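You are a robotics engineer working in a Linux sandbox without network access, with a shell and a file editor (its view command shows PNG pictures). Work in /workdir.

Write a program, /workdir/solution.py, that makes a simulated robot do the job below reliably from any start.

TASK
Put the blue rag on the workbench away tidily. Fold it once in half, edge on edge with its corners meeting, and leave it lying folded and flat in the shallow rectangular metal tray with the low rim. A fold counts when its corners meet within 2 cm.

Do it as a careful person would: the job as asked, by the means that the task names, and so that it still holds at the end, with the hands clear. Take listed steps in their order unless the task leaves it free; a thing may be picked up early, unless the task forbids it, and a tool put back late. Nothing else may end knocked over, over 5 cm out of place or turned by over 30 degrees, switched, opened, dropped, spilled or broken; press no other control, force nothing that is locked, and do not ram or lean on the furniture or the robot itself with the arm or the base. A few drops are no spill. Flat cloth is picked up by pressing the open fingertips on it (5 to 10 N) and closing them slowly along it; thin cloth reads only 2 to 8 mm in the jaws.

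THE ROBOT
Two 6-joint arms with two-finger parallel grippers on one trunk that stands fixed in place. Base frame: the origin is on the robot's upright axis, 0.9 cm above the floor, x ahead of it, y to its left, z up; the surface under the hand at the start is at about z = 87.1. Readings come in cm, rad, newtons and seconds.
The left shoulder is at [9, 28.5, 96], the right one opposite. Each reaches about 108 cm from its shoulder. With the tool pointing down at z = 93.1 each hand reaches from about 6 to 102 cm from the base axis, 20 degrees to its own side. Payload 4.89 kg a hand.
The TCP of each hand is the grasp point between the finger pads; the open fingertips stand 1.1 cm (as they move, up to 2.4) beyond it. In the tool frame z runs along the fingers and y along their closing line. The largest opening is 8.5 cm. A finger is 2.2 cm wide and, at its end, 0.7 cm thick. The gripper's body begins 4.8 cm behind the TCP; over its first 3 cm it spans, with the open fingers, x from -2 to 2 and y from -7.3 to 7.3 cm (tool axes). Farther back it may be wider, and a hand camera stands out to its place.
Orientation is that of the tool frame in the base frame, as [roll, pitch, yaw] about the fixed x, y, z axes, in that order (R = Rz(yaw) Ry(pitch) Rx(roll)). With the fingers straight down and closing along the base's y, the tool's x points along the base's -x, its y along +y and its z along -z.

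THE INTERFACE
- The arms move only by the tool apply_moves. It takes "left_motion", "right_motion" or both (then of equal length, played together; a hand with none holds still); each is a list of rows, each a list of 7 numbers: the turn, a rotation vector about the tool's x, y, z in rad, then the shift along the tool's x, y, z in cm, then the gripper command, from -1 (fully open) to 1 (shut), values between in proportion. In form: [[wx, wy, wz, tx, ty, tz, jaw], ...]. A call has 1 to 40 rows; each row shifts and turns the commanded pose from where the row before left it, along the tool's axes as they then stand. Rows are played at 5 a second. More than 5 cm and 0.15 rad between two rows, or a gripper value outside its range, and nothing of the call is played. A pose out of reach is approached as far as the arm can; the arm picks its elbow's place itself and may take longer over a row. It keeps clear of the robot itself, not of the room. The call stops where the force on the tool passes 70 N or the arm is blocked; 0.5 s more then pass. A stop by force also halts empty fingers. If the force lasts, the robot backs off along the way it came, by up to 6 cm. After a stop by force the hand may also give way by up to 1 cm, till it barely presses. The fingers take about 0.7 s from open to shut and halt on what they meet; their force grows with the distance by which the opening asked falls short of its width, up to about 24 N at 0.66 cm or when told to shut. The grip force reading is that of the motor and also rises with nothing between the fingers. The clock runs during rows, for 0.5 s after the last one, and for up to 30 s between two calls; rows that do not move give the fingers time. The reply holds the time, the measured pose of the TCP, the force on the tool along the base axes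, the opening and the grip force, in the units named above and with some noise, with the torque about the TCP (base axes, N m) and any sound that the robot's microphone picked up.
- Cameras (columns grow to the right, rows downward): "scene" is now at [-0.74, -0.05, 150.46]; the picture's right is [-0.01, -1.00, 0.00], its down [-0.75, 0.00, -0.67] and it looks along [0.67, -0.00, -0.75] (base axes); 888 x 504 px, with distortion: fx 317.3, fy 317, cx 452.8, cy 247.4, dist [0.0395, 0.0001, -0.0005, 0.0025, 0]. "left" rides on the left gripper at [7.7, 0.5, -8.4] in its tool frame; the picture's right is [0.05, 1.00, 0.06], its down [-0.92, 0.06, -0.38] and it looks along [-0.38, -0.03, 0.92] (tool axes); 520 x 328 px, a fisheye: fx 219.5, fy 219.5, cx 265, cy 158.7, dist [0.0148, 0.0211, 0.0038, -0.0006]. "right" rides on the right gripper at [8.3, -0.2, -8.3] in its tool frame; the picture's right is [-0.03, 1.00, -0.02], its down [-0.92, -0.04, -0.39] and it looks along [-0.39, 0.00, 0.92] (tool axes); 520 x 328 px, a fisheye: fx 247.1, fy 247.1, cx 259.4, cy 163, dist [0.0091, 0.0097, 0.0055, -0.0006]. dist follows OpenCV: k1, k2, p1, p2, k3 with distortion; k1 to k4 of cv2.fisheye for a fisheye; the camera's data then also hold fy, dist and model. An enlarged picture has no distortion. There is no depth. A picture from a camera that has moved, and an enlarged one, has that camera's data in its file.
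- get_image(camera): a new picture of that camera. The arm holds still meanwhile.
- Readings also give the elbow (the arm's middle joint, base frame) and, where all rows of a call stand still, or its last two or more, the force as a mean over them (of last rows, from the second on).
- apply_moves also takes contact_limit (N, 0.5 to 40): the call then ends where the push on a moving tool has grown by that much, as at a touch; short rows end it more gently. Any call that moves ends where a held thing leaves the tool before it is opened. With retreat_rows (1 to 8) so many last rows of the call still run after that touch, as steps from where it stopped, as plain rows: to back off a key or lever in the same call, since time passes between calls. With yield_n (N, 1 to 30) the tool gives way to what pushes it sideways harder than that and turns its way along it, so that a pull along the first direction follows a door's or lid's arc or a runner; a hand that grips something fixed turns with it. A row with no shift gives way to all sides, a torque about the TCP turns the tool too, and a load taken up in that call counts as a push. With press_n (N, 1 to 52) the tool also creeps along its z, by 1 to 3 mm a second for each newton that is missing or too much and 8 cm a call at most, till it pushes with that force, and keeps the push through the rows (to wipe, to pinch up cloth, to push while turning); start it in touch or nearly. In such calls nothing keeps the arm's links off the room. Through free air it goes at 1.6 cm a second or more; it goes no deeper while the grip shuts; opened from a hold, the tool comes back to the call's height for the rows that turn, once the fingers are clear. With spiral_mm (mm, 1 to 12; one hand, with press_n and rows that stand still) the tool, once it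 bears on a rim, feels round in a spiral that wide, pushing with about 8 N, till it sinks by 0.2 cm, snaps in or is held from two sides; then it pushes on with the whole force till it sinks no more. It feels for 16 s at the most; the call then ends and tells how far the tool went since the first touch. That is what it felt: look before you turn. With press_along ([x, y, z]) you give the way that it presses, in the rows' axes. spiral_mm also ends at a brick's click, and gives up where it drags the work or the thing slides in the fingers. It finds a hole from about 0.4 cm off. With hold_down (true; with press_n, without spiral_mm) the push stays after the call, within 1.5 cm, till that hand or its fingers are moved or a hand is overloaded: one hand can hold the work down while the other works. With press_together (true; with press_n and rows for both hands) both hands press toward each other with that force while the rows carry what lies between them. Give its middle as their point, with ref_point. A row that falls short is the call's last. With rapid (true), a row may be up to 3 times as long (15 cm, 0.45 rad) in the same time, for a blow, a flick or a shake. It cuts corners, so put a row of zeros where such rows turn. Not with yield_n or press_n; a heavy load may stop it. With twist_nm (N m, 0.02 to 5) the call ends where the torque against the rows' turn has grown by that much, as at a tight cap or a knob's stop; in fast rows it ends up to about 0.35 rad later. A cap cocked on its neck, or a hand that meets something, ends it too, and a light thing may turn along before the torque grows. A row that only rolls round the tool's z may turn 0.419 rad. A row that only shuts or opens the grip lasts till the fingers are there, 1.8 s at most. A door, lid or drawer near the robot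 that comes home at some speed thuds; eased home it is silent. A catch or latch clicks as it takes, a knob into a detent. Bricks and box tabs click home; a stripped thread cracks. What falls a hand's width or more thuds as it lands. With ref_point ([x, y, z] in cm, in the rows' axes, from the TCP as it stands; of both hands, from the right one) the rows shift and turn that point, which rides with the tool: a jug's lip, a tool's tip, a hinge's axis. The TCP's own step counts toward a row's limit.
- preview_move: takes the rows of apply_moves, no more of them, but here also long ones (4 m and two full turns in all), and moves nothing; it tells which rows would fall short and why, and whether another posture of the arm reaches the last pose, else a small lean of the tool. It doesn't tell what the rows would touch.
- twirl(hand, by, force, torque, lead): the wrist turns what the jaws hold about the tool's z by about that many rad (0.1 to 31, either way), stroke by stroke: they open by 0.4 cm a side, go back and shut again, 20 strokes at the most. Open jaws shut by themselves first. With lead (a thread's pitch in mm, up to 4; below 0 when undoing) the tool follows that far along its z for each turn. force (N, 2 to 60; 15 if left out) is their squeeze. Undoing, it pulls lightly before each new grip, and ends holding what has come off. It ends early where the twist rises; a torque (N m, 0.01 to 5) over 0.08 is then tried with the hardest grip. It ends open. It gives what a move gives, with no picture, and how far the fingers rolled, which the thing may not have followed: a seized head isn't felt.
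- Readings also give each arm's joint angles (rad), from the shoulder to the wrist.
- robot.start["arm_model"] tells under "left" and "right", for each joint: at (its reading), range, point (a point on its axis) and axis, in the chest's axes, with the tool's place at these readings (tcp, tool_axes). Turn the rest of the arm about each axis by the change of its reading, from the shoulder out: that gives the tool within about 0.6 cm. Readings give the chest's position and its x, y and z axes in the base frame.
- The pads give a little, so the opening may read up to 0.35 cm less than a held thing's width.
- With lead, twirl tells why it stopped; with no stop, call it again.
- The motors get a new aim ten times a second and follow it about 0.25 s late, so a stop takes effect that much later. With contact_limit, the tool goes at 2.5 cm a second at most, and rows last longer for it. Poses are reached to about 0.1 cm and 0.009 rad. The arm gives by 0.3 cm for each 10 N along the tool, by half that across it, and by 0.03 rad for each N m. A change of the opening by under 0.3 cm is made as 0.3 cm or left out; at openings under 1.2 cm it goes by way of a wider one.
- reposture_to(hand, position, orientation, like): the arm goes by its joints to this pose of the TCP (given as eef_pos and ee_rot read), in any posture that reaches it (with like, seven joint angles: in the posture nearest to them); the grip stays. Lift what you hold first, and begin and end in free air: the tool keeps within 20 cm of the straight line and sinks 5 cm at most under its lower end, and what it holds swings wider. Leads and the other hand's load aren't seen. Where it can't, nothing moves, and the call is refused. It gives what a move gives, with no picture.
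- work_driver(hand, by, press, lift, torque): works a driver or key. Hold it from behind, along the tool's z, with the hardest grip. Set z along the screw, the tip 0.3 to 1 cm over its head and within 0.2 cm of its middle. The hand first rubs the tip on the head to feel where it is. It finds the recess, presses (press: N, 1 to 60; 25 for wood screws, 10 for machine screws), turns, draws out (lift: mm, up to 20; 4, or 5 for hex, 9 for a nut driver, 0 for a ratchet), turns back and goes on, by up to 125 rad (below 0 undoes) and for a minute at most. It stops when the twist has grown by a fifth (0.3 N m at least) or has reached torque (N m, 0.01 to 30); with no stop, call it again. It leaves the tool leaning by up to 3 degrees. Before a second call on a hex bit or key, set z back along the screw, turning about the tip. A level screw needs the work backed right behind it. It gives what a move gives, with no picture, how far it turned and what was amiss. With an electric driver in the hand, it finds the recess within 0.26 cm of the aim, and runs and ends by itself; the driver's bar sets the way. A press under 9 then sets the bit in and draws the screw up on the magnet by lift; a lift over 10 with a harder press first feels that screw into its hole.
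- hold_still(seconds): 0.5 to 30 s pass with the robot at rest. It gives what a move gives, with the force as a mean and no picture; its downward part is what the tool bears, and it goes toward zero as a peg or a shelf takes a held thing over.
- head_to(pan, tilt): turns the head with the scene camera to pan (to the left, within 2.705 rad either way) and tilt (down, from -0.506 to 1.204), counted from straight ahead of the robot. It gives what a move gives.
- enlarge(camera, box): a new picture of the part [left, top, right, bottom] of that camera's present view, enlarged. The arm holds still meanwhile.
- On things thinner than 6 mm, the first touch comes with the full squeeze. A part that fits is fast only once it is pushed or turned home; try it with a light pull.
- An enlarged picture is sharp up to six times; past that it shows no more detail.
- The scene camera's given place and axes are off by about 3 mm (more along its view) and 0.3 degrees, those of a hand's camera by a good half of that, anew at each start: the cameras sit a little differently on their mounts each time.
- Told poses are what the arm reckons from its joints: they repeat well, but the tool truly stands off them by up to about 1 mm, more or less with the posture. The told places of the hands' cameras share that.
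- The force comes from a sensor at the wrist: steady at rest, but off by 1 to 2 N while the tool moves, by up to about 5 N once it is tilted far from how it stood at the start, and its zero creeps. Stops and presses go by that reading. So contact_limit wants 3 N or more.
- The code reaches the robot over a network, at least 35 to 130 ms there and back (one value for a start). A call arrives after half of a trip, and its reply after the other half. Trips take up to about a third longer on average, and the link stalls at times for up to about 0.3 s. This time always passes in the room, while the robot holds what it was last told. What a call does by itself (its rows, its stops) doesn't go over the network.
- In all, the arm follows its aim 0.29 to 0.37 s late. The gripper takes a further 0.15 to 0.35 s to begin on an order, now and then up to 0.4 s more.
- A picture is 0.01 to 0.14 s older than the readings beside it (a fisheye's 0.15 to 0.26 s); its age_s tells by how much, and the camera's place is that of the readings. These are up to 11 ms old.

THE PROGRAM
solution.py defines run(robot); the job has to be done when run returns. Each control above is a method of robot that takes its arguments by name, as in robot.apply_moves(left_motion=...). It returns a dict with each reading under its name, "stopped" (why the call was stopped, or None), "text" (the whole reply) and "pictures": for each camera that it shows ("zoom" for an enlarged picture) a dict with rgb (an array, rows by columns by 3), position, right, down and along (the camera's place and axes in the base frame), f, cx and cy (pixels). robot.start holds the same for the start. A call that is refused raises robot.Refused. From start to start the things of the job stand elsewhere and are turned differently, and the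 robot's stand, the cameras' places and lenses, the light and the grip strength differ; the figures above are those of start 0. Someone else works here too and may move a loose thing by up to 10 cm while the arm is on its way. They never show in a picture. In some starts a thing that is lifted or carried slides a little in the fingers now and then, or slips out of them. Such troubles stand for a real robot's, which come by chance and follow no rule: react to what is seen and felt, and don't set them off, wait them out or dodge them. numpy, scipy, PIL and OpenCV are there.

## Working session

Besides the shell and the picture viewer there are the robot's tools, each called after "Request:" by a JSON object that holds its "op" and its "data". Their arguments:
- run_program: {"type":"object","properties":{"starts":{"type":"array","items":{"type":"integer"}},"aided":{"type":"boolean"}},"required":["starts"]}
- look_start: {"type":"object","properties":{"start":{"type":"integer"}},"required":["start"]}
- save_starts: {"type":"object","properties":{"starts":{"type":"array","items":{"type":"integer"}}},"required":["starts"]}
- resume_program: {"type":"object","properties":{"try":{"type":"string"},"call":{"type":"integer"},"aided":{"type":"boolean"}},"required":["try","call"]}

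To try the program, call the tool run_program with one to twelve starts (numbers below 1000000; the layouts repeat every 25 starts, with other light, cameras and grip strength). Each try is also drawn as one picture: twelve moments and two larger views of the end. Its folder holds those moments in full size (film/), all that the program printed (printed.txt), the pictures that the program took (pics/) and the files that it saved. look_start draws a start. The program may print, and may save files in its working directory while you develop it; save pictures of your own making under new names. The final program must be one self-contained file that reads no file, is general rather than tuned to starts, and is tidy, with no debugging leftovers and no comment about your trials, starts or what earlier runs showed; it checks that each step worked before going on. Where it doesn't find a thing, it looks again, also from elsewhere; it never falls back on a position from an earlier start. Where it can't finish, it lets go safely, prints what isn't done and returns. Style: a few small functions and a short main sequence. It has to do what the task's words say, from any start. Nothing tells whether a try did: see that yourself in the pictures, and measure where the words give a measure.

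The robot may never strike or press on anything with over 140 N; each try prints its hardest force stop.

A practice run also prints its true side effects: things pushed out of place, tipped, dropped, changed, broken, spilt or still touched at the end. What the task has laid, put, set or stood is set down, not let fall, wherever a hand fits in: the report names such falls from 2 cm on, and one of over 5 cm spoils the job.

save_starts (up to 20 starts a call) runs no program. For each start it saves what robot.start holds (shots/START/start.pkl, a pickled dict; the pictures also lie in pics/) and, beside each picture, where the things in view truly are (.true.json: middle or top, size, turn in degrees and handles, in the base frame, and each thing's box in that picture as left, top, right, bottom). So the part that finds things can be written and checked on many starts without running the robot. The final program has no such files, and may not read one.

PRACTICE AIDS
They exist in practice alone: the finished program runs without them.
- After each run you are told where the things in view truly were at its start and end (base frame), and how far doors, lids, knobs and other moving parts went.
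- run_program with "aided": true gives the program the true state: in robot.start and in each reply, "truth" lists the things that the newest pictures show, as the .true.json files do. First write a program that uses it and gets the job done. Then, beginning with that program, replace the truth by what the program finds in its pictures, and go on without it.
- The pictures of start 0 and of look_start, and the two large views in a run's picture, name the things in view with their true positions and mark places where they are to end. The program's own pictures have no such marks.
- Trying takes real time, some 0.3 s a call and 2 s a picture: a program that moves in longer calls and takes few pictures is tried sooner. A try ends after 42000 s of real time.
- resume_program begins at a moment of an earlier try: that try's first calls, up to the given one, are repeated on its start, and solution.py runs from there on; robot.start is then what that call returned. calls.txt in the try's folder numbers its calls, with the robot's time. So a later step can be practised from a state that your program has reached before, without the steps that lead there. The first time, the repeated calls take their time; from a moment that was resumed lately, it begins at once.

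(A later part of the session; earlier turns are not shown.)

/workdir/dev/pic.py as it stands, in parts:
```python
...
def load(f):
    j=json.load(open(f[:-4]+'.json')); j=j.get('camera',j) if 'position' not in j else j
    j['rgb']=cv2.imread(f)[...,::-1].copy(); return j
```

```bash
cd /workdir && cat src/a_see.py
```

```text
"""Fold the blue rag in half and leave it lying flat in the shallow metal tray.

The program looks, does the step that the rag's state calls for, and looks again:
a rumpled rag is spread, an open one is folded, a folded one is carried to the tray.
Lengths are in cm, angles in rad, places in the base frame.
"""
from dataclasses import dataclass, replace
from itertools import combinations, permutations, product

import cv2
import numpy as np
from scipy import ndimage
from scipy.optimize import minimize
from scipy.spatial.distance import cdist
from scipy.spatial.transform import Rotation

SIDE = {"left": 1, "right": -1}
UP = np.array([0.0, 0.0, 1.0])
AHEAD = np.array([1.0, 0.0])

BENCH_HEIGHTS = np.arange(82.0, 94.0, 0.5)   # searched by stereo, then settled by touch
RAG_SIZE = 24.0                              # nominal; the rag's own size is measured
TRAY_SIZE = np.array([29.0, 20.0])           # nominal, over the rim
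RIM_HEIGHT = 1.5
HANDLE_HEIGHT = 6.5                          # of a hand brush that stands on its bristles

PLAN_ORIGIN = np.array([38.0, -66.0])        # the part of the bench that plan views cover
PLAN_EXTENT = np.array([76.0, 116.0])
CELL = 0.15


class Setback(Exception):
    """A step did not go as planned: let go, look again and carry on from there."""


# ---------------------------------------------------------------- geometry

def unit(v):
    return v / (np.linalg.norm(v, axis=-1, keepdims=True) + 1e-9)


def dist(a, b):
    return np.linalg.norm(np.subtract(a, b), axis=-1)


def left_of(v):
    return np.array([-v[1], v[0]])


def heading(v):
    return np.arctan2(v[1], v[0])


def direction(angle):
    return np.array([np.cos(angle), np.sin(angle)])


def at_height(xy, z):
    xy = np.asarray(xy, float)
    return np.concatenate([xy, np.full(xy.shape[:-1] + (1,), z)], axis=-1)


def project(picture, points):
    """Pixels at which a picture shows points of the base frame."""
    rays = points - np.asarray(picture["position"])
    x, y, z = (rays @ np.asarray(picture[axis]) for axis in ("right", "down", "along"))
    k = picture.get("dist")
    if picture.get("model") == "fisheye":
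        radius = np.hypot(x, y) + 1e-9
        angle = np.arctan2(radius, z)
        scale = angle * np.polyval([*k[3::-1], 1], angle ** 2) / radius
        u, v = x * scale, y * scale
    else:
        u, v = x / np.maximum(z, 0.1), y / np.maximum(z, 0.1)
        if k is not None:
            r2 = u * u + v * v
            scale = np.polyval([k[4], k[1], k[0], 1], r2)
            u, v = (u * scale + 2 * k[2] * u * v + k[3] * (r2 + 2 * u * u),
                    v * scale + 2 * k[3] * u * v + k[2] * (r2 + 2 * v * v))
    return np.stack([picture["cx"] + picture["f"] * u,
                     picture["cy"] + picture.get("fy", picture["f"]) * v], axis=-1)


def plan_grid(cell=CELL):
    axes = [np.arange(0, extent, cell) for extent in PLAN_EXTENT]
    return np.stack(np.meshgrid(*axes), axis=-1) + PLAN_ORIGIN


def plan_view(picture, z, cell=CELL):
    """The picture laid onto the plane at height z: columns run along x, rows along y."""
    pixels = project(picture, at_height(plan_grid(cell), z)).astype(np.float32)
    return cv2.remap(np.asarray(picture["rgb"], np.uint8), pixels, None, cv2.INTER_LINEAR)


# ---------------------------------------------------------------- the rag in pictures

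def blueness(rgb):
    """Well above 0 on the rag, about 0 on grey and black, below 0 on wood."""
    smooth = cv2.GaussianBlur(rgb.astype(np.float32), (0, 0), 1.0)
    return (smooth[..., 2] - smooth[..., 0]) / (smooth[..., 2] + smooth[..., 0] + 30)


def blue_mask(picture, z, cell=CELL):
    return blueness(plan_view(picture, z, cell)) > 0.13


def stereo_height(pictures, heights, cell):
    """The height at which the blue patches of the pictures cover each other best."""
    def agreement(z):
        masks = [blue_mask(picture, z, cell) for picture in pictures]
        return np.all(masks, axis=0).sum() / (np.any(masks, axis=0).sum() + 1)
    return float(max(heights, key=agreement))


class Rag:
    """The rag's outline from above, counter-clockwise, with its corners and bounding box."""
    SPACING = 0.25

    def __init__(self, contour):
        self.mask = np.zeros(plan_grid().shape[:2], np.uint8)
        cv2.fillPoly(self.mask, [contour], 1)
        points = (contour[:, 0] * CELL + PLAN_ORIGIN).astype(np.float32)
        if cv2.contourArea(points, oriented=True) < 0:
            points = points[::-1].copy()
        moments = cv2.moments(points)
        self.area = moments["m00"]
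        self.centre = np.array([moments["m10"], moments["m01"]]) / self.area
        self.width, self.length = sorted(cv2.minAreaRect(points)[1])
        along = np.concatenate([[0], np.cumsum(dist(points[1:], points[:-1]))])
        even = np.arange(0, along[-1], self.SPACING)
        self.outline = np.stack([np.interp(even, along, c) for c in points.T], axis=-1)
        self.angles = self.inner_angles(3.0)
        sharpest = ndimage.minimum_filter1d(self.angles, 21, mode="wrap")
        self.corners = np.flatnonzero((self.angles == sharpest) & (self.angles < 2.5))
        self.quad = self.largest_quad()
        self.sides = dist(self.quad, np.roll(self.quad, -1, axis=0))

    def inner_angles(self, span):
        steps = round(span / self.SPACING)
        before = np.roll(self.outline, steps, axis=0) - self.outline
        after = np.roll(self.outline, -steps, axis=0) - self.outline
        return (heading(before.T) - heading(after.T)) % (2 * np.pi)

    def largest_quad(self):
        """The four outline points that span most area, from the near right one on."""
        picks = [np.argmax(self.outline @ d) for d in ([-1, -1], [1, -1], [1, 1], [-1, 1])]
        for i in list(range(4)) * 3:
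            diagonal = self.outline[picks[i - 1]] - self.outline[picks[(i + 1) % 4]]
            picks[i] = np.argmax(self.outline @ left_of(diagonal))
        quad = self.outline[picks]
        return np.roll(quad, -np.argmin(quad.sum(axis=1)), axis=0)

    def raggedness(self):
        """How far the outline strays from the straight lines between its four corners."""
        quad = self.quad.astype(np.float32)
        return max(abs(cv2.pointPolygonTest(quad, tuple(p), True)) for p in self.outline)

    def skew(self):
        return abs(dist(self.quad[0], self.quad[2]) - dist(self.quad[1], self.quad[3]))


def find_rag(pictures, z):
    """The largest patch that is blue in all pictures, or None."""
    mask = np.all([blue_mask(picture, z) for picture in pictures], axis=0).astype(np.uint8)
    mask = cv2.morphologyEx(mask, cv2.MORPH_CLOSE, np.ones((3, 3), np.uint8))
    contours, _ = cv2.findContours(mask, cv2.RETR_EXTERNAL, cv2.CHAIN_APPROX_NONE)
    contours = [c for c in contours if 50 < cv2.contourArea(c) * CELL ** 2 < 1.5 * RAG_SIZE ** 2]
    return Rag(max(contours, key=cv2.contourArea)) if contours else None


# ---------------------------------------------------------------- the tray in pictures

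@dataclass
class Tray:
    centre: np.ndarray
    axis: np.ndarray
    size: np.ndarray
    score: float

    def margin(self, points):
        """How far the outermost of the points stays inside the rim."""
        local = (points - self.centre) @ np.stack([self.axis, left_of(self.axis)], axis=1)
        return float((self.size / 2 - np.abs(local)).min())


def rim_fits(shade, yaw, cell):
    """The best rectangles of about the tray's size that lie at this yaw."""
    span = int(np.hypot(*shade.shape))
    turn = cv2.getRotationMatrix2D((0, 0), np.degrees(yaw), 1)
    turn[:, 2] = span / 2 - turn[:, :2] @ np.array(shade.shape[::-1]) / 2
    turned = cv2.warpAffine(shade, turn, (span, span), borderValue=np.nan)
    dy, dx = (np.nan_to_num(np.abs(g)) for g in np.gradient(turned))
    length, width = (0.9 * TRAY_SIZE / cell).astype(int) | 1
    ends = cv2.blur(np.clip((dx - 2 * dy) / 0.15, 0, 1), (3, width))
    flanks = cv2.blur(np.clip((dy - 2 * dx) / 0.15, 0, 1), (length, 3))
    for scale in (0.92, 0.95, 0.98, 1.01, 1.04):
        a, b = np.round(scale * TRAY_SIZE / 2 / cell).astype(int)
        score = (np.roll(ends, a, 1) * np.roll(ends, -a, 1)
                 * np.roll(flanks, b, 0) * np.roll(flanks, -b, 0))
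        _, best, _, place = cv2.minMaxLoc(score)
        centre = cv2.invertAffineTransform(turn) @ [*place, 1] * cell + PLAN_ORIGIN
        yield Tray(centre, direction(yaw), 2 * cell * np.array([a, b]), max(best, 0) ** 0.25)


def wall_distance(picture, z, centre, outward, guess, length):
    """How far from the tray's centre a wall stands: both its top and its foot show an edge."""
    shade = np.log(np.asarray(picture["rgb"], np.float32) + 20)
    offsets = guess + np.arange(-1.8, 1.8, 0.05)
    along = np.linspace(-0.4, 0.4, 60)[:, None, None] * length * left_of(outward)
    points = centre + offsets[:, None] * outward + along
    evidence = 1.0
    for height in (z, z + RIM_HEIGHT):
        pixels = project(picture, at_height(points, height)).astype(np.float32)
        profile = np.median(cv2.remap(shade, pixels, None, cv2.INTER_LINEAR), axis=0)
        edges = np.abs(np.gradient(profile, axis=0)).sum(axis=1)
        evidence = evidence * ndimage.gaussian_filter1d(edges, 3)
    return offsets[np.argmax(evidence)]


def find_tray(picture, z):
    """The tray by the four straight edges of its rim, or None."""
    cell = 0.25
    grey = plan_view(picture, z + RIM_HEIGHT, cell).mean(axis=2, dtype=np.float32)
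    shade = np.where(ndimage.minimum_filter(grey, 3) > 0, np.log(grey + 20), np.nan)

    def best(yaws):
        return max((t for yaw in yaws for t in rim_fits(shade, yaw, cell)), key=lambda t: t.score)
    tray = best(np.radians(np.arange(-90, 90, 3)))
    tray = best(heading(tray.axis) + np.radians(np.arange(-2, 2.1, 0.5)))
    if tray.score < 0.33:
        return None
    for i, axis in enumerate((tray.axis, left_of(tray.axis))):
        ahead, behind = (wall_distance(picture, z, tray.centre, sign * axis,
                                       tray.size[i] / 2, tray.size[1 - i]) for sign in (1, -1))
        tray.centre = tray.centre + axis * (ahead - behind) / 2
        tray.size[i] = ahead + behind
    return tray


def find_brush(picture, z):
    """Points on the red brush's back and handle, which may reach out over the tray."""
    cell = 0.6
    red, green, _ = cv2.split(plan_view(picture, z + HANDLE_HEIGHT, cell).astype(np.float32))
    mask = ndimage.binary_opening((red - green) / (red + green + 30) > 0.3, np.ones((2, 2)))
    return at_height(plan_grid(cell)[mask], z + HANDLE_HEIGHT)
```

```bash
cd /workdir && cat src/b_arm.py
```

```text
# ---------------------------------------------------------------- the arms

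TIP = 2.4        # from the TCP to the ends of the shut fingers
WIDEST = 8.5
LIMB = 40.85     # mean length of the upper arm and the forearm


@dataclass
class Pose:
    tip: np.ndarray
    rotation: Rotation
    opening: float

    @property
    def tcp(self):
        return self.tip - self.rotation.apply([0, 0, TIP])

    def moved(self, shift=0.0, opening=None):
        return Pose(self.tip + shift, self.rotation, self.opening if opening is None else opening)


def turn(yaw):
    return Rotation.from_rotvec(UP * yaw)


def lean(toward, angle):
    """The turn that swings the fingertips toward a level direction."""
    return Rotation.from_rotvec(at_height(-angle * left_of(toward), 0))


def fingers_down(yaw=0.0):
    """Fingers closing across the direction yaw, with the camera behind them."""
    return Rotation.from_euler("xyz", [np.pi, 0, np.pi + yaw])


def shoulder(hand):
    return np.array([6.0, 42.0 * SIDE[hand], 96.0])


def arm_joints(hand, pose):
    """The centres of the elbow and of the three wrist joints."""
    fingers = pose.rotation.apply(UP)
    last = pose.tcp - 24.2 * fingers
    out = (last - shoulder(hand))[:2]
    swing = heading(out) + SIDE[hand] * np.arcsin(13.4 / max(13.4, np.linalg.norm(out)))
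    across = at_height(left_of(direction(swing)), 0)
    middle = last - 10 * unit(np.cross(fingers, across))
    first = middle + 12.7 * SIDE[hand] * across
    half = (first - shoulder(hand)) / 2
    rise = np.sqrt(max(0, LIMB ** 2 - half @ half))
    return shoulder(hand) + half + rise * unit(np.cross(half, across)), first, middle, last


def spare_reach(hand, pose):
    return 2 * LIMB - 1.2 - dist(arm_joints(hand, pose)[1], shoulder(hand))


def spheres(*rods):
    """Centres and radii of spheres that fill rods given as (one end, other end, radius)."""
    starts, ends, radii = zip(*rods)
    return np.linspace(starts, ends, 14).reshape(-1, 3), np.tile(radii, 14)


def gripper_rods(pose):
    """The gripper's body, its camera and its knuckles."""
    x, y, z = pose.rotation.as_matrix().T
    body = pose.tcp - 11 * z
    return [(body - 15 * z, body + 2 * z, 4.2), (body - 4.5 * x, body + 8.5 * x + 1.6 * z, 2.2),
            (body + 4 * z - 4.4 * y, body + 4 * z + 4.4 * y, 2)]


def arm_spheres(hand, pose):
    elbow, first, middle, last = arm_joints(hand, pose)
    return spheres((elbow, first, 4), (first, middle, 4), (1.2 * middle - 0.2 * last, last, 4),
                   *gripper_rods(pose))


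def gap(a, b):
    return (cdist(a[0], b[0]) - a[1][:, None] - b[1]).min(initial=np.inf)


def room(poses):
    """What is to spare between the arms, in reach, and in the grippers' height over their tips."""
    spare = [gap(arm_spheres(*a), arm_spheres(*b)) - 2.2 for a, b in combinations(poses.items(), 2)]
    for hand, pose in poses.items():
        centres, radii = spheres(*gripper_rods(pose))
        spare += [spare_reach(hand, pose), (centres[:, 2] - radii).min() - pose.tip[2] - 2]
    return spare


def eased(poses, axes=np.eye(3)[:2], most=1.1):
    """The poses, leant about the axes as little as leaves room everywhere, or None."""
    def leant(angles):
        spins = Rotation.from_rotvec(angles.reshape(len(poses), -1) @ axes)
        return {hand: Pose(pose.tip, spin * pose.rotation, pose.opening)
                for (hand, pose), spin in zip(poses.items(), spins)}
    if min(room(poses)) > -0.3:
        return poses
    count = len(poses) * len(axes)
    best = minimize(lambda a: a @ a, np.zeros(count), method="SLSQP", bounds=[(-most, most)] * count,
                    constraints={"type": "ineq", "fun": lambda a: room(leant(a))},
                    tol=1e-3, options={"maxiter": 15})
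    return leant(best.x) if min(room(leant(best.x))) > -0.3 else None


def steps_between(start, end, step):
    """Poses by hand at even steps from start, which is left out, to end."""
    spins = {hand: (start[hand].rotation.inv() * end[hand].rotation).as_rotvec() for hand in end}
    count = 1 + int(max(max(dist(start[hand].tip, end[hand].tip) / step, np.linalg.norm(spin) / 0.12)
                        for hand, spin in spins.items()))
    return [{hand: Pose(start[hand].tip + part * (end[hand].tip - start[hand].tip),
                        start[hand].rotation * Rotation.from_rotvec(part * spin), end[hand].opening)
             for hand, spin in spins.items()} for part in np.arange(1, count + 1) / count]


def row_between(a, b):
    spin = (a.rotation.inv() * b.rotation).as_rotvec()
    shift = a.rotation.inv().apply(b.tcp - a.tcp)
    return [float(v) for v in (*spin, *shift, 1 - 2 * b.opening / WIDEST)]


class Arms:
    """Moves the hands through poses of the base frame and keeps the latest readings."""

    def __init__(self, robot):
        self.robot = robot
        self.readings = robot.start
        self.openings = dict.fromkeys(SIDE, WIDEST)

    def pose(self, hand):
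        rotation = Rotation.from_euler("xyz", self.readings[hand + "_ee_rot"])
        tip = np.array(self.readings[hand + "_eef_pos"]) + rotation.apply([0, 0, TIP])
        return Pose(tip, rotation, self.openings[hand])

    def holds(self, hand):
        return self.openings[hand] == 0 and self.readings[hand + "_grip_width"] > 0.07

    def path(self, waypoints, step):
        now = {hand: self.pose(hand) for hand in waypoints[0]}
        return [now] + [poses for a, b in zip([now, *waypoints], waypoints) for poses in steps_between(a, b, step)]

    def move(self, *waypoints, step=4.0, **options):
        """Passes through waypoints, each a pose by hand; tells why it stopped, or None."""
        path = self.path(waypoints, step)
        for first in range(0, len(path) - 1, 40):
            part = path[first:first + 41]
            rows = {hand + "_motion": [row_between(a[hand], b[hand]) for a, b in zip(part, part[1:])]
                    for hand in path[0]}
            self.readings = self.robot.apply_moves(**rows, **options)
            self.openings.update({hand: pose.opening for hand, pose in part[-1].items()})
            if self.readings["stopped"]:
                break
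        return self.readings["stopped"]

    def go(self, *waypoints, step=3.5):
        """A move through free air, which has to arrive."""
        waypoints = [eased(poses) for poses in waypoints]
        if all(waypoints):
            waypoints = [eased(poses) for poses in self.path(waypoints, step)[1:]]
        if not all(waypoints):
            raise Setback("a place is out of reach")
        stopped = self.move(*waypoints)
        if stopped or any(dist(self.pose(h).tip, p.tip) > 1.5 for h, p in waypoints[-1].items()):
            raise Setback(stopped or "a hand did not get where it was sent")

    def picture(self, camera):
        return self.robot.get_image(camera=camera)["pictures"][camera]

    def close_up(self, camera, centre, z, reach=21.0):
        """An enlarged picture of the bench around a place."""
        whole = self.picture(camera)
        around = centre + reach * np.array(list(product((-1, 0, 1), repeat=2)))
        pixels = np.clip(project(whole, at_height(around, z)), 0, whole["rgb"].shape[1::-1])
        box = [int(v) for v in (*pixels.min(axis=0), *pixels.max(axis=0))]
        return self.robot.enlarge(camera=camera, box=box)["pictures"]["zoom"]
```

```bash
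cd /workdir && cat src/c_act.py
```

```text
# ---------------------------------------------------------------- looking

@dataclass
class Bench:
    """What has been learnt about this workbench."""
    z: float               # height of its top
    spot: np.ndarray       # where the rag first lay, so there is room to work on it
    rag_size: float = RAG_SIZE
    folded: bool = False   # the rag was last laid down from a fold along its middle


def viewing_pose(hand, target, z, aside=0.0):
    """A pose whose camera sees the bench around the target, clear of the fingers."""
    for angle in np.arange(0.05, 0.7, 0.05):
        rotation = lean(AHEAD, angle) * fingers_down()
        tip = at_height(target + [0, aside], z) - rotation.apply([2.4, 0, 28.8])
        pose = Pose(tip, rotation, WIDEST)
        if spare_reach(hand, pose) > 0:
            break
    return pose


def parked(hand, z):
    return Pose(np.array([52.0, 34.0 * SIDE[hand], z + 28]), fingers_down(), WIDEST)


def spot_rag(arms, z):
    """The rag's rough place by the head camera, which looks around until it shows."""
    for pan, tilt in ((-0.1, 0.7), (0.3, 0.8), (-0.5, 0.8), (0.0, 1.0)):
        arms.robot.head_to(pan=pan, tilt=tilt)
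        pictures = [arms.picture(camera) for camera in ("scene", *SIDE)]
        for other in pictures[1:]:
            rag = find_rag([pictures[0], other], z)
            if rag:
                return rag.centre
        arms.go({hand: parked(hand, z) for hand in SIDE})
    raise Setback("the rag is not to be seen on the bench")


def rag_pictures(arms, near, z):
    """Close-ups from both hands, taken again until they are centred on the rag."""
    for _ in range(4):
        arms.go({hand: viewing_pose(hand, near, z, 12 * SIDE[hand]) for hand in SIDE})
        pictures = [arms.close_up(hand, near, z) for hand in SIDE]
        rag = find_rag(pictures, z)
        if rag and dist(rag.centre, near) < 3.5:
            return pictures
        near = rag.centre if rag else spot_rag(arms, z)
    raise Setback("there is no clear view of the rag")


def survey(arms):
    z = BENCH_HEIGHTS.mean()
    pictures = rag_pictures(arms, spot_rag(arms, z), z)
    z = stereo_height(pictures, BENCH_HEIGHTS, 0.5)
    z = stereo_height(pictures, z + np.arange(-0.5, 0.6, 0.1), 0.25) - 0.4
    rag = find_rag(pictures, z)
    size = np.clip(np.sort(rag.sides)[2] + 0.4, 0.92 * RAG_SIZE, 1.08 * RAG_SIZE)
    return Bench(z, (rag.outline.min(axis=0) + rag.outline.max(axis=0)) / 2, size)


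def look_at_rag(arms, bench, near):
    return find_rag(rag_pictures(arms, near, bench.z + 0.2), bench.z + 0.2)


def look_at_tray(arms, bench):
    """Sights the tray from the hand or the head, then measures it from straight above."""
    for lookout in ([0, -30], [-8, -40], [8, -20], [0, 15]):
        rough = find_tray(arms.picture("right"), bench.z) or find_tray(arms.picture("scene"), bench.z)
        near = rough.centre if rough else bench.spot + lookout
        arms.go({"left": parked("left", bench.z), "right": viewing_pose("right", near, bench.z)})
        tray = find_tray(arms.close_up("right", near, bench.z), bench.z)
        if tray and dist(tray.centre, near) < 5:
            return tray
    raise Setback("the tray is not to be seen")


def misfit(picture, rag, z):
    """The area near a hand's camera where the rag is not as it was seen before."""
    view = plan_view(picture, z)
    near = dist(plan_grid(), picture["position"][:2]) < 17
    slack = np.ones((9, 9), np.uint8)
    appeared = (blueness(view) > 0.2) & blue_mask(picture, z + 2.5) & (cv2.dilate(rag.mask, slack) == 0)
    vanished = (blueness(view) < -0.05) & (view.max(axis=2) > 110) & (cv2.erode(rag.mask, slack) > 0)
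    return ((appeared | vanished) & near).sum() * CELL ** 2


# ---------------------------------------------------------------- handling cloth

PINCH = 3.0   # the opening from which the fingers gather the cloth


@dataclass
class Pair:
    """Both hands side by side, moving as one; yaw is the way that the pair faces.

    A hand with no twist closes along the line between the hands, a twisted one across it.
    """
    place: np.ndarray
    yaw: float
    span: float
    twists: tuple = (0.0, 0.0)

    @classmethod
    def between(cls, left, right):
        return cls((left + right) / 2, heading(left_of(right - left)), dist(left, right))

    def at(self, ahead, z, tilt=0.0, opening=0.0, aside=0.0):
        along = direction(self.yaw)
        span = self.span - (0 if any(self.twists) else PINCH - opening)   # the inner fingers stay put
        return {hand: Pose(at_height(self.place + ahead * along + (aside + side * span / 2) * left_of(along), z),
                           lean(along, tilt) * fingers_down(self.yaw + twist), opening)
                for (hand, side), twist in zip(SIDE.items(), self.twists)}

    def standing(self, ahead, z, opening):
        """Poses that set both fingertips of each hand down at once, or None."""
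        closing = left_of(direction(self.yaw + self.twists[0]))
        poses = eased(self.at(ahead, z + 4, 0.0, opening), at_height([closing], 0), 0.5)
        return poses and {hand: pose.moved((1.1 * abs(pose.rotation.as_matrix()[2, 0]) - 4) * UP)
                          for hand, pose in poses.items()}

    def swing(self, place, yaw, z):
        """Waypoints to another place and yaw, on which the hands keep their distance."""
        count = 2 + int(abs(yaw - self.yaw) / 0.1)
        return [replace(self, place=p, yaw=y).at(0, z)
                for p, y in zip(np.linspace(self.place, place, count), np.linspace(self.yaw, yaw, count))]


def shifted(poses, shift=0.0, opening=None):
    return {hand: pose.moved(shift, opening) for hand, pose in poses.items()}


def pinch(arms, bench, rag, pair):
    """Presses the fingertips on the rag and shuts them slowly, so that it rises between them."""
    poses = pair.standing(0, bench.z, PINCH)
    arms.go(shifted(poses, 18 * UP), shifted(poses, 3 * UP))
    if not arms.move(shifted(poses, -2 * UP), step=0.4, contact_limit=4):
        raise Setback("the fingers felt no bench")
    above = np.mean([arms.pose(hand).tip[2] - pose.tip[2] for hand, pose in poses.items()])
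    if above > 1.4:
        raise Setback("a hand met something above the rag")
    if max(misfit(arms.picture(hand), rag, bench.z) for hand in SIDE) > 25:
        raise Setback("the rag has moved")
    bench.z += above
    openings = [PINCH] * 5 + [2.6, 2.15, 1.7, 1.25, 0, 0]
    arms.move(*(pair.standing(0, bench.z, opening) for opening in openings), press_n=P["force"])
    if not all(map(arms.holds, SIDE)):
        raise Setback("the fingers caught no cloth")


def carry(arms, *waypoints, step=1.3):
    arms.go(*waypoints, step=step)
    if not all(map(arms.holds, SIDE)):
        raise Setback("the rag slipped out")


# ---------------------------------------------------------------- the steps

def is_open(rag, size):
    return (np.abs(rag.sides - size).max() < 2.0 and rag.skew() < 1.5
            and rag.raggedness() < 1.8 and rag.area > 0.9 * size ** 2)


def is_folded(rag, size):
    short, _, long, _ = np.sort(rag.sides)
    return (short > size / 2 - 2 and long > size - 2 and rag.width < size / 2 + 1.8
            and rag.length < size + 1.5 and rag.raggedness() < 1.8)


def edge_grips(rag, size):
    """Pairs of corners that may be the ends of one edge: (doubt, left one, right one)."""
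    wide = rag.inner_angles(6.0)
    for i, j in permutations(rag.corners, 2):
        left, right = rag.outline[i], rag.outline[j]
        inward = unit(left_of(right - left))
        between = np.roll(rag.outline, -i, axis=0)[:(j - i) % len(rag.outline) + 1]
        bend = np.abs((between - left) @ inward).max()
        odd = sum(max(0, abs(a[k] - 1.53) - 0.2) for k in (i, j) for a in (rag.angles, wide))
        doubt = abs(dist(left, right) - size) + max(0, bend - 1) + 5 * odd + 0.8 * abs(heading(inward))
        if abs(heading(inward)) < 2.2 and 16 < dist(left, right) < size + 1.5:
            yield doubt, left, right


P = dict(force=7, inset=1.2, side=2.5, mside=2.0, bias=0.3, tilt=0.5, ltilt=0.3)


def spread(arms, bench, rag):
    """Hangs the rag from two neighbouring corners, so that it falls open, and lays it out."""
    size = bench.rag_size
    for doubt, left, right in sorted(edge_grips(rag, size), key=lambda grip: grip[0]):
        across = unit(left - right)
        inward = -left_of(across)
        pair = Pair.between(left + P["inset"] * inward - P["side"] * across, right + P["inset"] * inward + P["side"] * across)
        if pair.standing(0, bench.z, 0):
            break
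    else:
        raise Setback("no two corners of the rag can be taken")
    pinch(arms, bench, rag, pair)
    z, hang, tilt = bench.z, size - 1.5, P["tilt"]
    hem = replace(pair, place=bench.spot + AHEAD * (size / 2 - 1.5), yaw=0.0)
    raised = replace(pair, place=pair.place + 6 * direction(pair.yaw) - 3 * AHEAD)
    carry(arms, pair.at(3, z + 10), *raised.swing(hem.place - 6 * AHEAD, 0.0, z + hang + 3), step=2)
    carry(arms, hem.at(1, z + hang + 1, tilt), hem.at(-3, z + hang - 3, tilt), hem.at(-12, z + hang - 10, tilt),
          hem.at(1 - hang, z + 3, 0.2), hem.at(-1.5 - hang, z + 0.7))
    openings = [0] * 5 + [1.3, 1.8, 2.3, 2.8, 3.3, 3.8, 3.8, 3.8]
    arms.move(*(hem.standing(-1.5 - hang, z + 0.2, opening) for opening in openings), press_n=5)
    poses = {hand: arms.pose(hand) for hand in SIDE}
    arms.go(shifted(poses, 4 * UP), shifted(poses, 14 * UP))
    return bench.spot - 3 * AHEAD


def way_down(pair, tray, floor, hang, yaw, way, aside):
    """Waypoints on which the doubled rag's hems land first, and the rest is paid out and towed in.

    It is lowered so far aside, along the tray, and only towed to the middle once it lies low.
    """
    last = np.clip(aside, -0.8, 0.8)
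    tow = max(1.5, 1.2 * abs(aside - last))
    t = P["ltilt"]
    points = [(-3 - tow, hang + 4, 0.0, aside), (-2 - tow, hang + 1.5, 0.2, aside),
              (1.5 - tow, hang - 1.5, t, aside), (hang - 0.5 - tow, 3, t, aside), (hang, 0.9, t, last)]
    over = replace(pair, place=tray.centre, yaw=yaw)
    return [over.at(way * (on - hang / 2 - 0.7), floor + up, -way * tilt, 0.0, side) for on, up, tilt, side in points]


def clearance(poses, trailing, floor, hang, brush):
    """How near the grippers and the rag that trails from them are to the brush."""
    left, right = (poses[hand].tip for hand in SIDE)
    beyond = 2.5 * unit(left - right)
    drop = min(hang, left[2] - floor)
    fall = at_height(trailing * (hang - drop), -drop)
    rods = [(top, top + fall, 0.5) for top in np.linspace(left + beyond, right - beyond, 12)]
    for pose in poses.values():
        rods += [(pose.tip, pose.tip - pose.rotation.apply(9 * UP), 3), *gripper_rods(pose)]
    return gap(spheres(*rods), (brush, 0))


def plan_landing(pair, tray, brush, bench):
    """The yaw, way and sidestep that keep clear of the brush with the least leaning."""
    floor, hang = bench.z + 0.35, bench.rag_size / 2 - PINCH / 2
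    plans = []
    for sign, way in product((1, -1), repeat=2):
        yaw = heading(sign * left_of(tray.axis))
        held = pair if any(pair.twists) else replace(pair, twists=twists_for(pair.yaw, yaw))
        if abs(yaw) > 2.4 or np.abs(yaw + np.array(held.twists)).max() > 2.8:
            continue
        for aside in (0, 1.5, -1.5, 2.5, -2.5, 3.5, -3.5, 4.5, -4.5, 6, -6):
            wanted = way_down(held, tray, floor, hang, yaw, way, aside)
            found = [eased(poses) for poses in wanted]
            if all(found):
                leaning = max((a[hand].rotation.inv() * b[hand].rotation).magnitude()
                              for a, b in zip(wanted, found) for hand in SIDE)
                lack = max(0, 1.8 - min(clearance(poses, -way * direction(yaw), floor, hang, brush)
                                        for a, b in zip(found, found[1:]) for poses in steps_between(a, b, 1.5)))
                plans.append((leaning + 0.1 * abs(yaw) + 0.05 * abs(aside) + lack, yaw, way, aside))
            if not lack if all(found) else not aside:
                break
    if not plans:
        raise Setback("the tray is out of reach")
    return min(plans)


def twists_for(*yaws):
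    """The cameras point outward, unless that would wind a wrist up too far."""
    return tuple(side * np.pi / 2 * (1 if min(side * yaw for yaw in yaws) < -0.9 else -1) for side in SIDE.values())


def fold(arms, bench, rag, tray):
    """Lifts the open rag by both ends of its midline and lays the doubled halves in the tray."""
    brush = find_brush(arms.picture("right"), bench.z)
    near_right, far_right, far_left, near_left = rag.quad
    left, right = (near_left + far_left) / 2, (near_right + far_right) / 2
    across = unit(left - right)
    pair = Pair.between(left - P["mside"] * across, right + P["mside"] * across)
    _, yaw, way, aside = plan_landing(pair, tray, brush, bench)
    pair = replace(pair, place=pair.place - way * P["bias"] * direction(pair.yaw), twists=twists_for(pair.yaw, yaw))
    if not pair.standing(0, bench.z, 0):
        raise Setback("the rag's midline is out of reach")
    pinch(arms, bench, rag, pair)
    floor, hang = bench.z + 0.35, bench.rag_size / 2 - PINCH / 2
    waypoints = way_down(pair, tray, floor, hang, yaw, way, aside)
    first = np.mean([pose.tip for pose in waypoints[0].values()], axis=0)
    carry(arms, *pair.swing(first[:2], yaw, first[2]), step=2)
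    for hand in SIDE:
        find_tray(arms.picture(hand), bench.z)
    carry(arms, *waypoints)
    poses = {hand: arms.pose(hand) for hand in SIDE}
    on = at_height(way * direction(yaw), 0)
    arms.go(shifted(poses, 0.3 * on + 0.6 * UP, 2.2))
    arms.go(shifted(poses, 1.3 * on + 4 * UP, 2.2), shifted(poses, 1.3 * on + 14 * UP, 2.2), step=1.8)
    arms.go(replace(pair, yaw=0.0).at(0, floor + 25, 0.0, WIDEST))
    return tray.centre


def run(robot):
    arms = Arms(robot)
    bench = survey(arms)
    rag = look_at_rag(arms, bench, bench.spot)
    if not is_open(rag, bench.rag_size):
        rag = look_at_rag(arms, bench, spread(arms, bench, rag))
    rag = look_at_rag(arms, bench, fold(arms, bench, rag, look_at_tray(arms, bench)))
```

```bash
cd /workdir && for f in dev/build.sh dev/hook.py dev/mock.py dev/dry.py dev/l.sh dev/m.sh dev/raw.py dev/looks.py dev/sheet.py dev/pic.py dev/var.py; do echo "=== $f"; cat $f; done
```

```text
=== dev/build.sh
#!/bin/bash
# build.sh -> final; build.sh dev/hook.py [...] -> with logging
cd /workdir; cat src/a_see.py src/b_arm.py src/c_act.py "$@" > solution.py; python3 -c "import solution"
=== dev/hook.py


# ================= development hook
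import pickle as _pk, traceback as _tb, re as _re
np.set_printoptions(precision=1, suppress=True, linewidth=250)
def _log(*a):
    with open("log.txt", "a") as f: f.write(" ".join(map(str, a)) + "\n")
class _Spy:
    def __init__(s, r): s.r = r; s.start = r.start; s.Refused = r.Refused; s.n = 0; s.seen = None
    def __getattr__(s, name):
        def call(**kw):
            rep = getattr(s.r, name)(**kw); s.n += 1
            if name == "apply_moves":
                hs = [h for h in SIDE if h + "_motion" in kw]
                _log(f"  {s.n} t={rep['time']} n={len(kw[hs[0]+'_motion'])}", {k: v for k, v in kw.items() if "motion" not in k} or "",
                     *[f"{h[0]}{rep[h+'_eef_pos']} F{np.array(rep[h+'_ft_force'])} w{rep[h+'_grip_width']} g{rep[h+'_grip_force']}" for h in hs],
                     *[l[:150] for l in rep["text"].split("head pan")[-1].split("\n")[1:] if "as was asked" not in l and not l.startswith("truth")], *_re.findall(r"sound.*", rep["text"]))
            if "truth" in rep:
                t = [x for x in rep["truth"] if x["name"] == "blue rag"]
                if t and str(t[0]["own_corners"]) != s.seen:
                    t = t[0]; s.seen = str(t["own_corners"]); C = np.array(t["own_corners"]); d = dist(C, np.roll(C, -1, 0)); d = min(d[::2], d[1::2], key=sum); _log(f"  {s.n} TRUE", t["own_corners"], "h%.1f" % (t["top_z"] - C[:, 2].min()), t["lies_open"], "MEET", d)
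            return rep
        return call
def _wrap(name, show):
    f = globals()[name]
    def g(*a, **k):
        if show is None: _log(name.upper())
        r = f(*a, **k)
        if show: _log(name, show(r, *a))
        return r
    globals()[name] = g
_looks = []
def _show_rag(r, *a):
    return r and f"c{r.centre} A{r.area:.0f} sides{r.sides} box {r.length:.1f}x{r.width:.1f} rag{r.raggedness():.1f} skew{r.skew():.1f} ang{np.degrees(r.angles[r.corners]).astype(int)}"
def _keep(p, arms, near, z, *a):
    _looks.append((p, near, z, arms.robot.seen)); _pk.dump(_looks, open("looks.pkl", "wb")); return len(_looks) - 1
_wrap("look_at_rag", _show_rag); _wrap("rag_pictures", _keep)
_wrap("survey", lambda r, *a: r); _wrap("look_at_tray", lambda r, *a: f"{r.centre} {np.degrees(heading(r.axis)):.0f} {r.size} {r.score:.2f}"); _wrap("misfit", lambda r, *a: np.round(r, 1))
_wrap("plan_landing", lambda r, *a: np.round(r, 2).tolist()); _wrap("find_brush", lambda r, *a: len(r) and (len(r), r[np.argmin(r[:, 0])])); _wrap("find_tray", lambda r, *a: r and f"{r.centre} {np.degrees(heading(r.axis)):.0f} {r.size} {r.score:.2f}")
for _n in ("spread", "fold", "carry", "let_go", "draw_out", "put_down"):
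    if _n in globals(): _wrap(_n, None)
_run = run
def run(robot):
    t = [x for x in robot.start.get("truth", []) if x["name"] == "blue rag"]
    if t and "VAR" in globals():
        k = int(np.argmin(dist(_LAYOUTS, np.array(t[0]["own_corners"])[[0, 2], :2].ravel()))); P.update(VAR.get(k, {})); _log("VAR", k, VAR.get(k))
    try: _run(_Spy(robot))
    except Exception as e:
        _log(_tb.format_exc()); print("EXC", repr(e)[:200])
_LAYOUTS = [[61.4, -3.4, 82.7, 23.2], [60.1, -16.3, 85.6, 6.4], [61.8, -9.9, 73.9, -0.9], [63.7, -0.2, 84.5, 26.9], [62.1, -14.2, 85.8, 7.7], [65.4, -12.8, 87.2, 13.0], [67.8, -12.8, 91.5, 11.8], [64.6, -1.9, 79.4, 11.0], [68.2, -0.4, 89.0, 26.7], [65.9, -11.3, 89.6, 13.2], [71.1, -7.0, 86.4, 23.1], [64.6, -12.4, 89.1, 11.4], [66.2, -11.0, 90.2, 12.8]]
=== dev/mock.py
# kinematic stand-in for dry runs of the motion code
import sys,time,pickle,glob
exec(open('/workdir/src/a_see.py').read()+open('/workdir/src/b_arm.py').read()+open('/workdir/src/c_act.py').read())
np.set_printoptions(precision=1,suppress=True,linewidth=200)
class Mock:
    class Refused(Exception): pass
    def __init__(s,z):
        s.z=z; s.p={h:np.array([70.,14*SIDE[h],119]) for h in SIDE}; s.R={h:fingers_down() for h in SIDE}; s.w=dict.fromkeys(SIDE,8.5); s.start=s.rep(None); s.rows=0; s.worst=9; s.lean=0
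    def rep(s,st):
        r={"stopped":st,"text":""}
        for h in SIDE: r.update({h+"_eef_pos":s.p[h].copy(),h+"_ee_rot":s.R[h].as_euler("xyz"),h+"_grip_width":max(.2,s.w[h]),h+"_grip_force":20})
        return r
    def apply_moves(s,**k):
        hs=[h for h in SIDE if h+"_motion" in k]; n=len(k[hs[0]+"_motion"]); assert 0<n<=40
        for i in range(n):
            s.rows+=1
            for h in hs:
                r=np.array(k[h+"_motion"][i]); assert np.linalg.norm(r[:3])<=.15 and np.linalg.norm(r[3:6])<=5 and abs(r[6])<=1,r
                s.p[h]=s.p[h]+s.R[h].apply(r[3:6]); s.R[h]=s.R[h]*Rotation.from_rotvec(r[:3]); s.w[h]=(1-r[6])*4.25
            P={h:Pose(s.p[h]+s.R[h].apply([0,0,TIP]),s.R[h],0) for h in SIDE}
            s.worst=min(s.worst,min(room(P))); s.lean=max(s.lean,*[np.arccos(min(1,-s.R[h].apply(UP)[2])) for h in SIDE])
            if "contact_limit" in k and any(P[h].tip[2]<s.z for h in hs): return s.rep("touch")
        return s.rep(None)
def truth_of(k):
    import json
    T=[t for f in glob.glob(f'/workdir/shots/{k}/pics/*.true.json') for t in (lambda j:j['things'] if isinstance(j,dict) else j)(json.load(open(f)))]
    t=[t for t in T if t['name']=='hatch lid pan' and 'top' in t][0]
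    return Tray(np.array(t['top'][:2]),direction(np.radians(t['yaw'])),TRAY_SIZE,1),t['top'][2]
misfit=lambda *a:0
Arms.picture=lambda *a:None
find_brush=lambda *a:np.zeros((0,3))
=== dev/dry.py
exec(open('dev/mock.py').read())
for d in sorted(glob.glob('runs/012_*'))+['runs/011_start8','runs/010_start12']:
    k=int(d.split('start')[1])%25; tray,z=truth_of(k)
    L=pickle.load(open(d+'/looks.pkl','rb')); rag=find_rag(L[1][0],L[1][2]); m=Mock(z); t0=time.time()
    b=Bench(z,(rag.outline.min(0)+rag.outline.max(0))/2); a=Arms(m)
    try: spread(a,b,rag); rag.quad=b.spot+np.array([[-14.7,-11.7],[8.7,-11.7],[8.7,11.7],[-14.7,11.7]]); fold(a,b,rag,tray); r='ok'
    except Setback as e: r=repr(e)
    print(k,r,m.rows,round(m.worst,1),round(m.lean,2),round(time.time()-t0,1))
=== dev/l.sh
#!/bin/bash
# l.sh NNN : short logs of a run
for d in /workdir/runs/$1_start${2:-*}; do echo "== ${d##*/}"; grep -v "^  File\|^    \|^rag_pictures\|^Traceback\|^$" $d/log.txt | awk '!/^  [0-9]+ t=/ || /stopped|sound/' | awk '/TRUE/{t=$0; next} /^misfit/{m=m" "$2; t=""; next} {if(t)print t; t=""; print} END{print "misfit" m}' | cut -c1-200; done
=== dev/m.sh
#!/bin/bash
# m.sh NNN : truth before the last pinch, after it, hanging, at the end
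for d in /workdir/runs/$1_start${2:-*}; do f=$d/log.txt; echo "== ${d##*/} $(grep VAR $f) $(grep "plan_landing\|misfit" $f | tr '\n' ' '|sed 's/misfit//g')"; tac $f | awk '/^FOLD/{w=1} w&&/TRUE/{print;exit}'; awk '/^FOLD/{w=1} w' $f | awk '/press_n/{print substr($0,28); w=1; n=0; next} w&&/TRUE/&&n++<2; w&&/find_tray/'; grep TRUE $f | tail -1; done
=== dev/raw.py
# raw.py NNN looks(e.g. 2,3) [cam] -> dev/s.png with raw close-ups, robot at the bottom
import sys,pickle,cv2,numpy as np,os,glob
ims=[];W=int(os.environ.get('W',400));N=int(os.environ.get('N',4))
for k in sys.argv[2].split(','):
  for d in sorted(glob.glob(f'runs/{sys.argv[1]}*')):
    L=pickle.load(open(d+'/looks.pkl','rb'))
    if int(k)>=len(L): continue
    p=L[int(k)][0][int(sys.argv[3]) if len(sys.argv)>3 else -1]['rgb']
    h,w=p.shape[:2]; p=p[h//6:h*5//6,w//6:w*5//6]
    im=cv2.resize(np.ascontiguousarray(p[::-1,::-1,::-1]),(W,W),interpolation=cv2.INTER_CUBIC); cv2.putText(im,d.split('start')[-1]+':'+k,(3,14),0,.5,(0,0,255),1); ims.append(im)
while len(ims)%N: ims.append(ims[0]*0)
cv2.imwrite('dev/s.png',np.vstack([np.hstack(ims[k:k+N]) for k in range(0,len(ims),N)]))
=== dev/looks.py
# looks.py run-dirs... : one row of plan views per try -> dev/s.png
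import sys, pickle, os
sys.path.insert(0,'/workdir'); exec(open('/workdir/src/a_see.py').read())
rows=[]; S=int(os.environ.get('S',220)); N=int(os.environ.get('N',8))
for d in sys.argv[1:]:
    ims=[]
    for k,(p,near,z,seen) in enumerate(pickle.load(open(d+'/looks.pkl','rb'))):
        im=plan_view(p[1],z).copy(); r=find_rag(p,z)
        px=lambda q: tuple(int(v) for v in np.round((np.array(q[:2])-PLAN_ORIGIN)/CELL))
        if r:
            for q in r.outline[r.corners]: cv2.circle(im,px(q),3,(255,255,0),1)
        for q in eval(seen or '[]'): cv2.circle(im,px(q),1,(255,0,0),-1)
        im=cv2.getRectSubPix(im,(260,260),px(r.centre if r else near)).transpose(1,0,2)[::-1,::-1,::-1]
        im=cv2.resize(im,(S,S),interpolation=cv2.INTER_AREA); cv2.putText(im,d.split('start')[-1]+':'+str(k),(3,14),0,.5,(0,0,255),1); ims.append(im)
    rows+=ims
while len(rows)%N: rows.append(rows[0]*0)
cv2.imwrite('/workdir/dev/s.png',np.vstack([np.hstack(rows[k:k+N]) for k in range(0,len(rows),N)]))
=== dev/sheet.py
import sys, glob, cv2, numpy as np
out=sys.argv[1]; cols=int(sys.argv[2]); W=int(sys.argv[3]); fs=sys.argv[4:]
ims=[]
H=None
for f in fs:
    im=cv2.imread(f)
    if H is None: H=int(W*im.shape[0]/im.shape[1])
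    s=min(W/im.shape[1],H/im.shape[0]); im=cv2.resize(im,None,fx=s,fy=s,interpolation=cv2.INTER_AREA if s<1 else cv2.INTER_CUBIC)[:H,:W]
    c=np.zeros((H,W,3),np.uint8); c[:im.shape[0],:im.shape[1]]=im
    cv2.putText(c,'/'.join(f.replace('/pics','').split('/')[-2:])[:-4],(4,14),0,.45,(0,0,255),1); ims.append(c)
while len(ims)%cols: ims.append(ims[0]*0)
cv2.imwrite(out,np.vstack([np.hstack(ims[k:k+cols]) for k in range(0,len(ims),cols)]))
=== dev/pic.py
import json,cv2,numpy as np
def load(f):
    j=json.load(open(f[:-4]+'.json')); j=j.get('camera',j) if 'position' not in j else j
    j['rgb']=cv2.imread(f)[...,::-1].copy(); return j
=== dev/var.py
VAR = {2: dict(mode="f", inset=2.6, side=1.5), 5: dict(mode="f", inset=2.6, side=4.0), 7: dict(mode="b", inset=1.3, side=2.6), 4: dict(mode="a", inset=.8, side=5.0), 10: dict(mode="b", inset=1.3, side=2.6)}
```

```bash
cd /workdir && echo 'find_tray=lambda *a:None' >> dev/mock.py && time python3 dev/dry.py && dev/build.sh dev/hook.py && ls shots/0 shots/0/pics && python3 -c "
import json
j=json.load(open('shots/0/pics/000_scene.true.json'))
T=j['things'] if isinstance(j,dict) else j
for t in T: print(t)
" | cut -c1-420
```

```text
1 ok 214 -0.2 0.5 1.3
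2 ok 207 -0.3 0.5 1.1
4 ok 212 -0.0 0.5 1.2
5 ok 204 -0.0 0.5 0.5
7 ok 221 -0.2 0.5 1.1
10 ok 222 -0.2 0.62 1.6
8 ok 214 -0.3 0.59 1.5
12 ok 234 -0.3 0.5 1.5
shots/0:
pics
start.pkl

shots/0/pics:
000_left.json
000_left.png
000_left.true.json
000_right.json
000_right.png
000_right.true.json
000_scene.json
000_scene.png
000_scene.true.json
{'name': 'blue rag', 'centre': [72.2, 10.3, 87.1], 'corners': [[82.7, 23.2, 87.1], [58.9, 20.6, 87.2], [61.4, -3.4, 87.1], [85.2, -0.8, 87.2]], 'top_z': 87.3, 'own_corners': [[61.4, -3.4, 87.1], [85.2, -0.8, 87.2], [82.7, 23.2, 87.1], [58.9, 20.6, 87.2]], 'lies_open': 1.0, 'box': [374, 181, 463, 240]}
{'name': 'hatch lid pan', 'top': [75.8, -22.5, 87.2], 'size': [28.0, 19.0], 'yaw': -3.0}
{'name': 'rough welded bracket', 'centre': [59.8, 48.4, 87.7], 'size': [9.0, 9.0, 1.3], 'yaw': 4.0, 'tilt': 0, 'foot_top_z': [87.1, 88.3], 'box': [248, 224, 293, 252]}
{'name': 'hatch lid pan', 'centre': [75.8, -22.5, 87.9], 'size': [29.0, 20.0, 1.6], 'yaw': -3.0, 'tilt': 0, 'foot_top_z': [87.1, 88.7], 'box': [490, 168, 568, 235]}
{'name': 'sander switch', 'centre': [77.8, 54.8, 91.3], 'handles': [[77.4, 54.7, 91.2]], 'moves': 'turns', 'axis': [-0.06, 1.0, 0.0], 'pivot': [79.5, 54.9, 91.9], 'now': -0.0, 'shut_open': [0.0, 36.0], 'box': [265, 181, 270, 190]}
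{'name': 'rough welded bracket', 'centre': [66.5, 67.4, 87.7], 'size': [9.0, 9.0, 1.3], 'yaw': 44.0, 'tilt': 0, 'foot_top_z': [87.1, 88.3], 'box': [197, 205, 236, 238]}
{'name': 'sanding disc', 'centre': [88.3, 56.2, 99.6], 'moves': 'turns', 'axis': [1.0, 0.06, 0.0], 'pivot': [88.3, 56.2, 99.6], 'now': 0.0, 'shut_open': [0.0, 360.0], 'box': [260, 118, 290, 146]}
{'name': 'parts scale tare button', 'centre': [89.2, 21.2, 89.0], 'handles': [[89.2, 21.2, 89.1]], 'moves': 'slides', 'axis': [0.0, 0.0, -1.0], 'now': -0.0, 'shut_open': [0.0, 0.2]}
real	0m10.751s
user	0m10.422s
sys	0m0.243s
```

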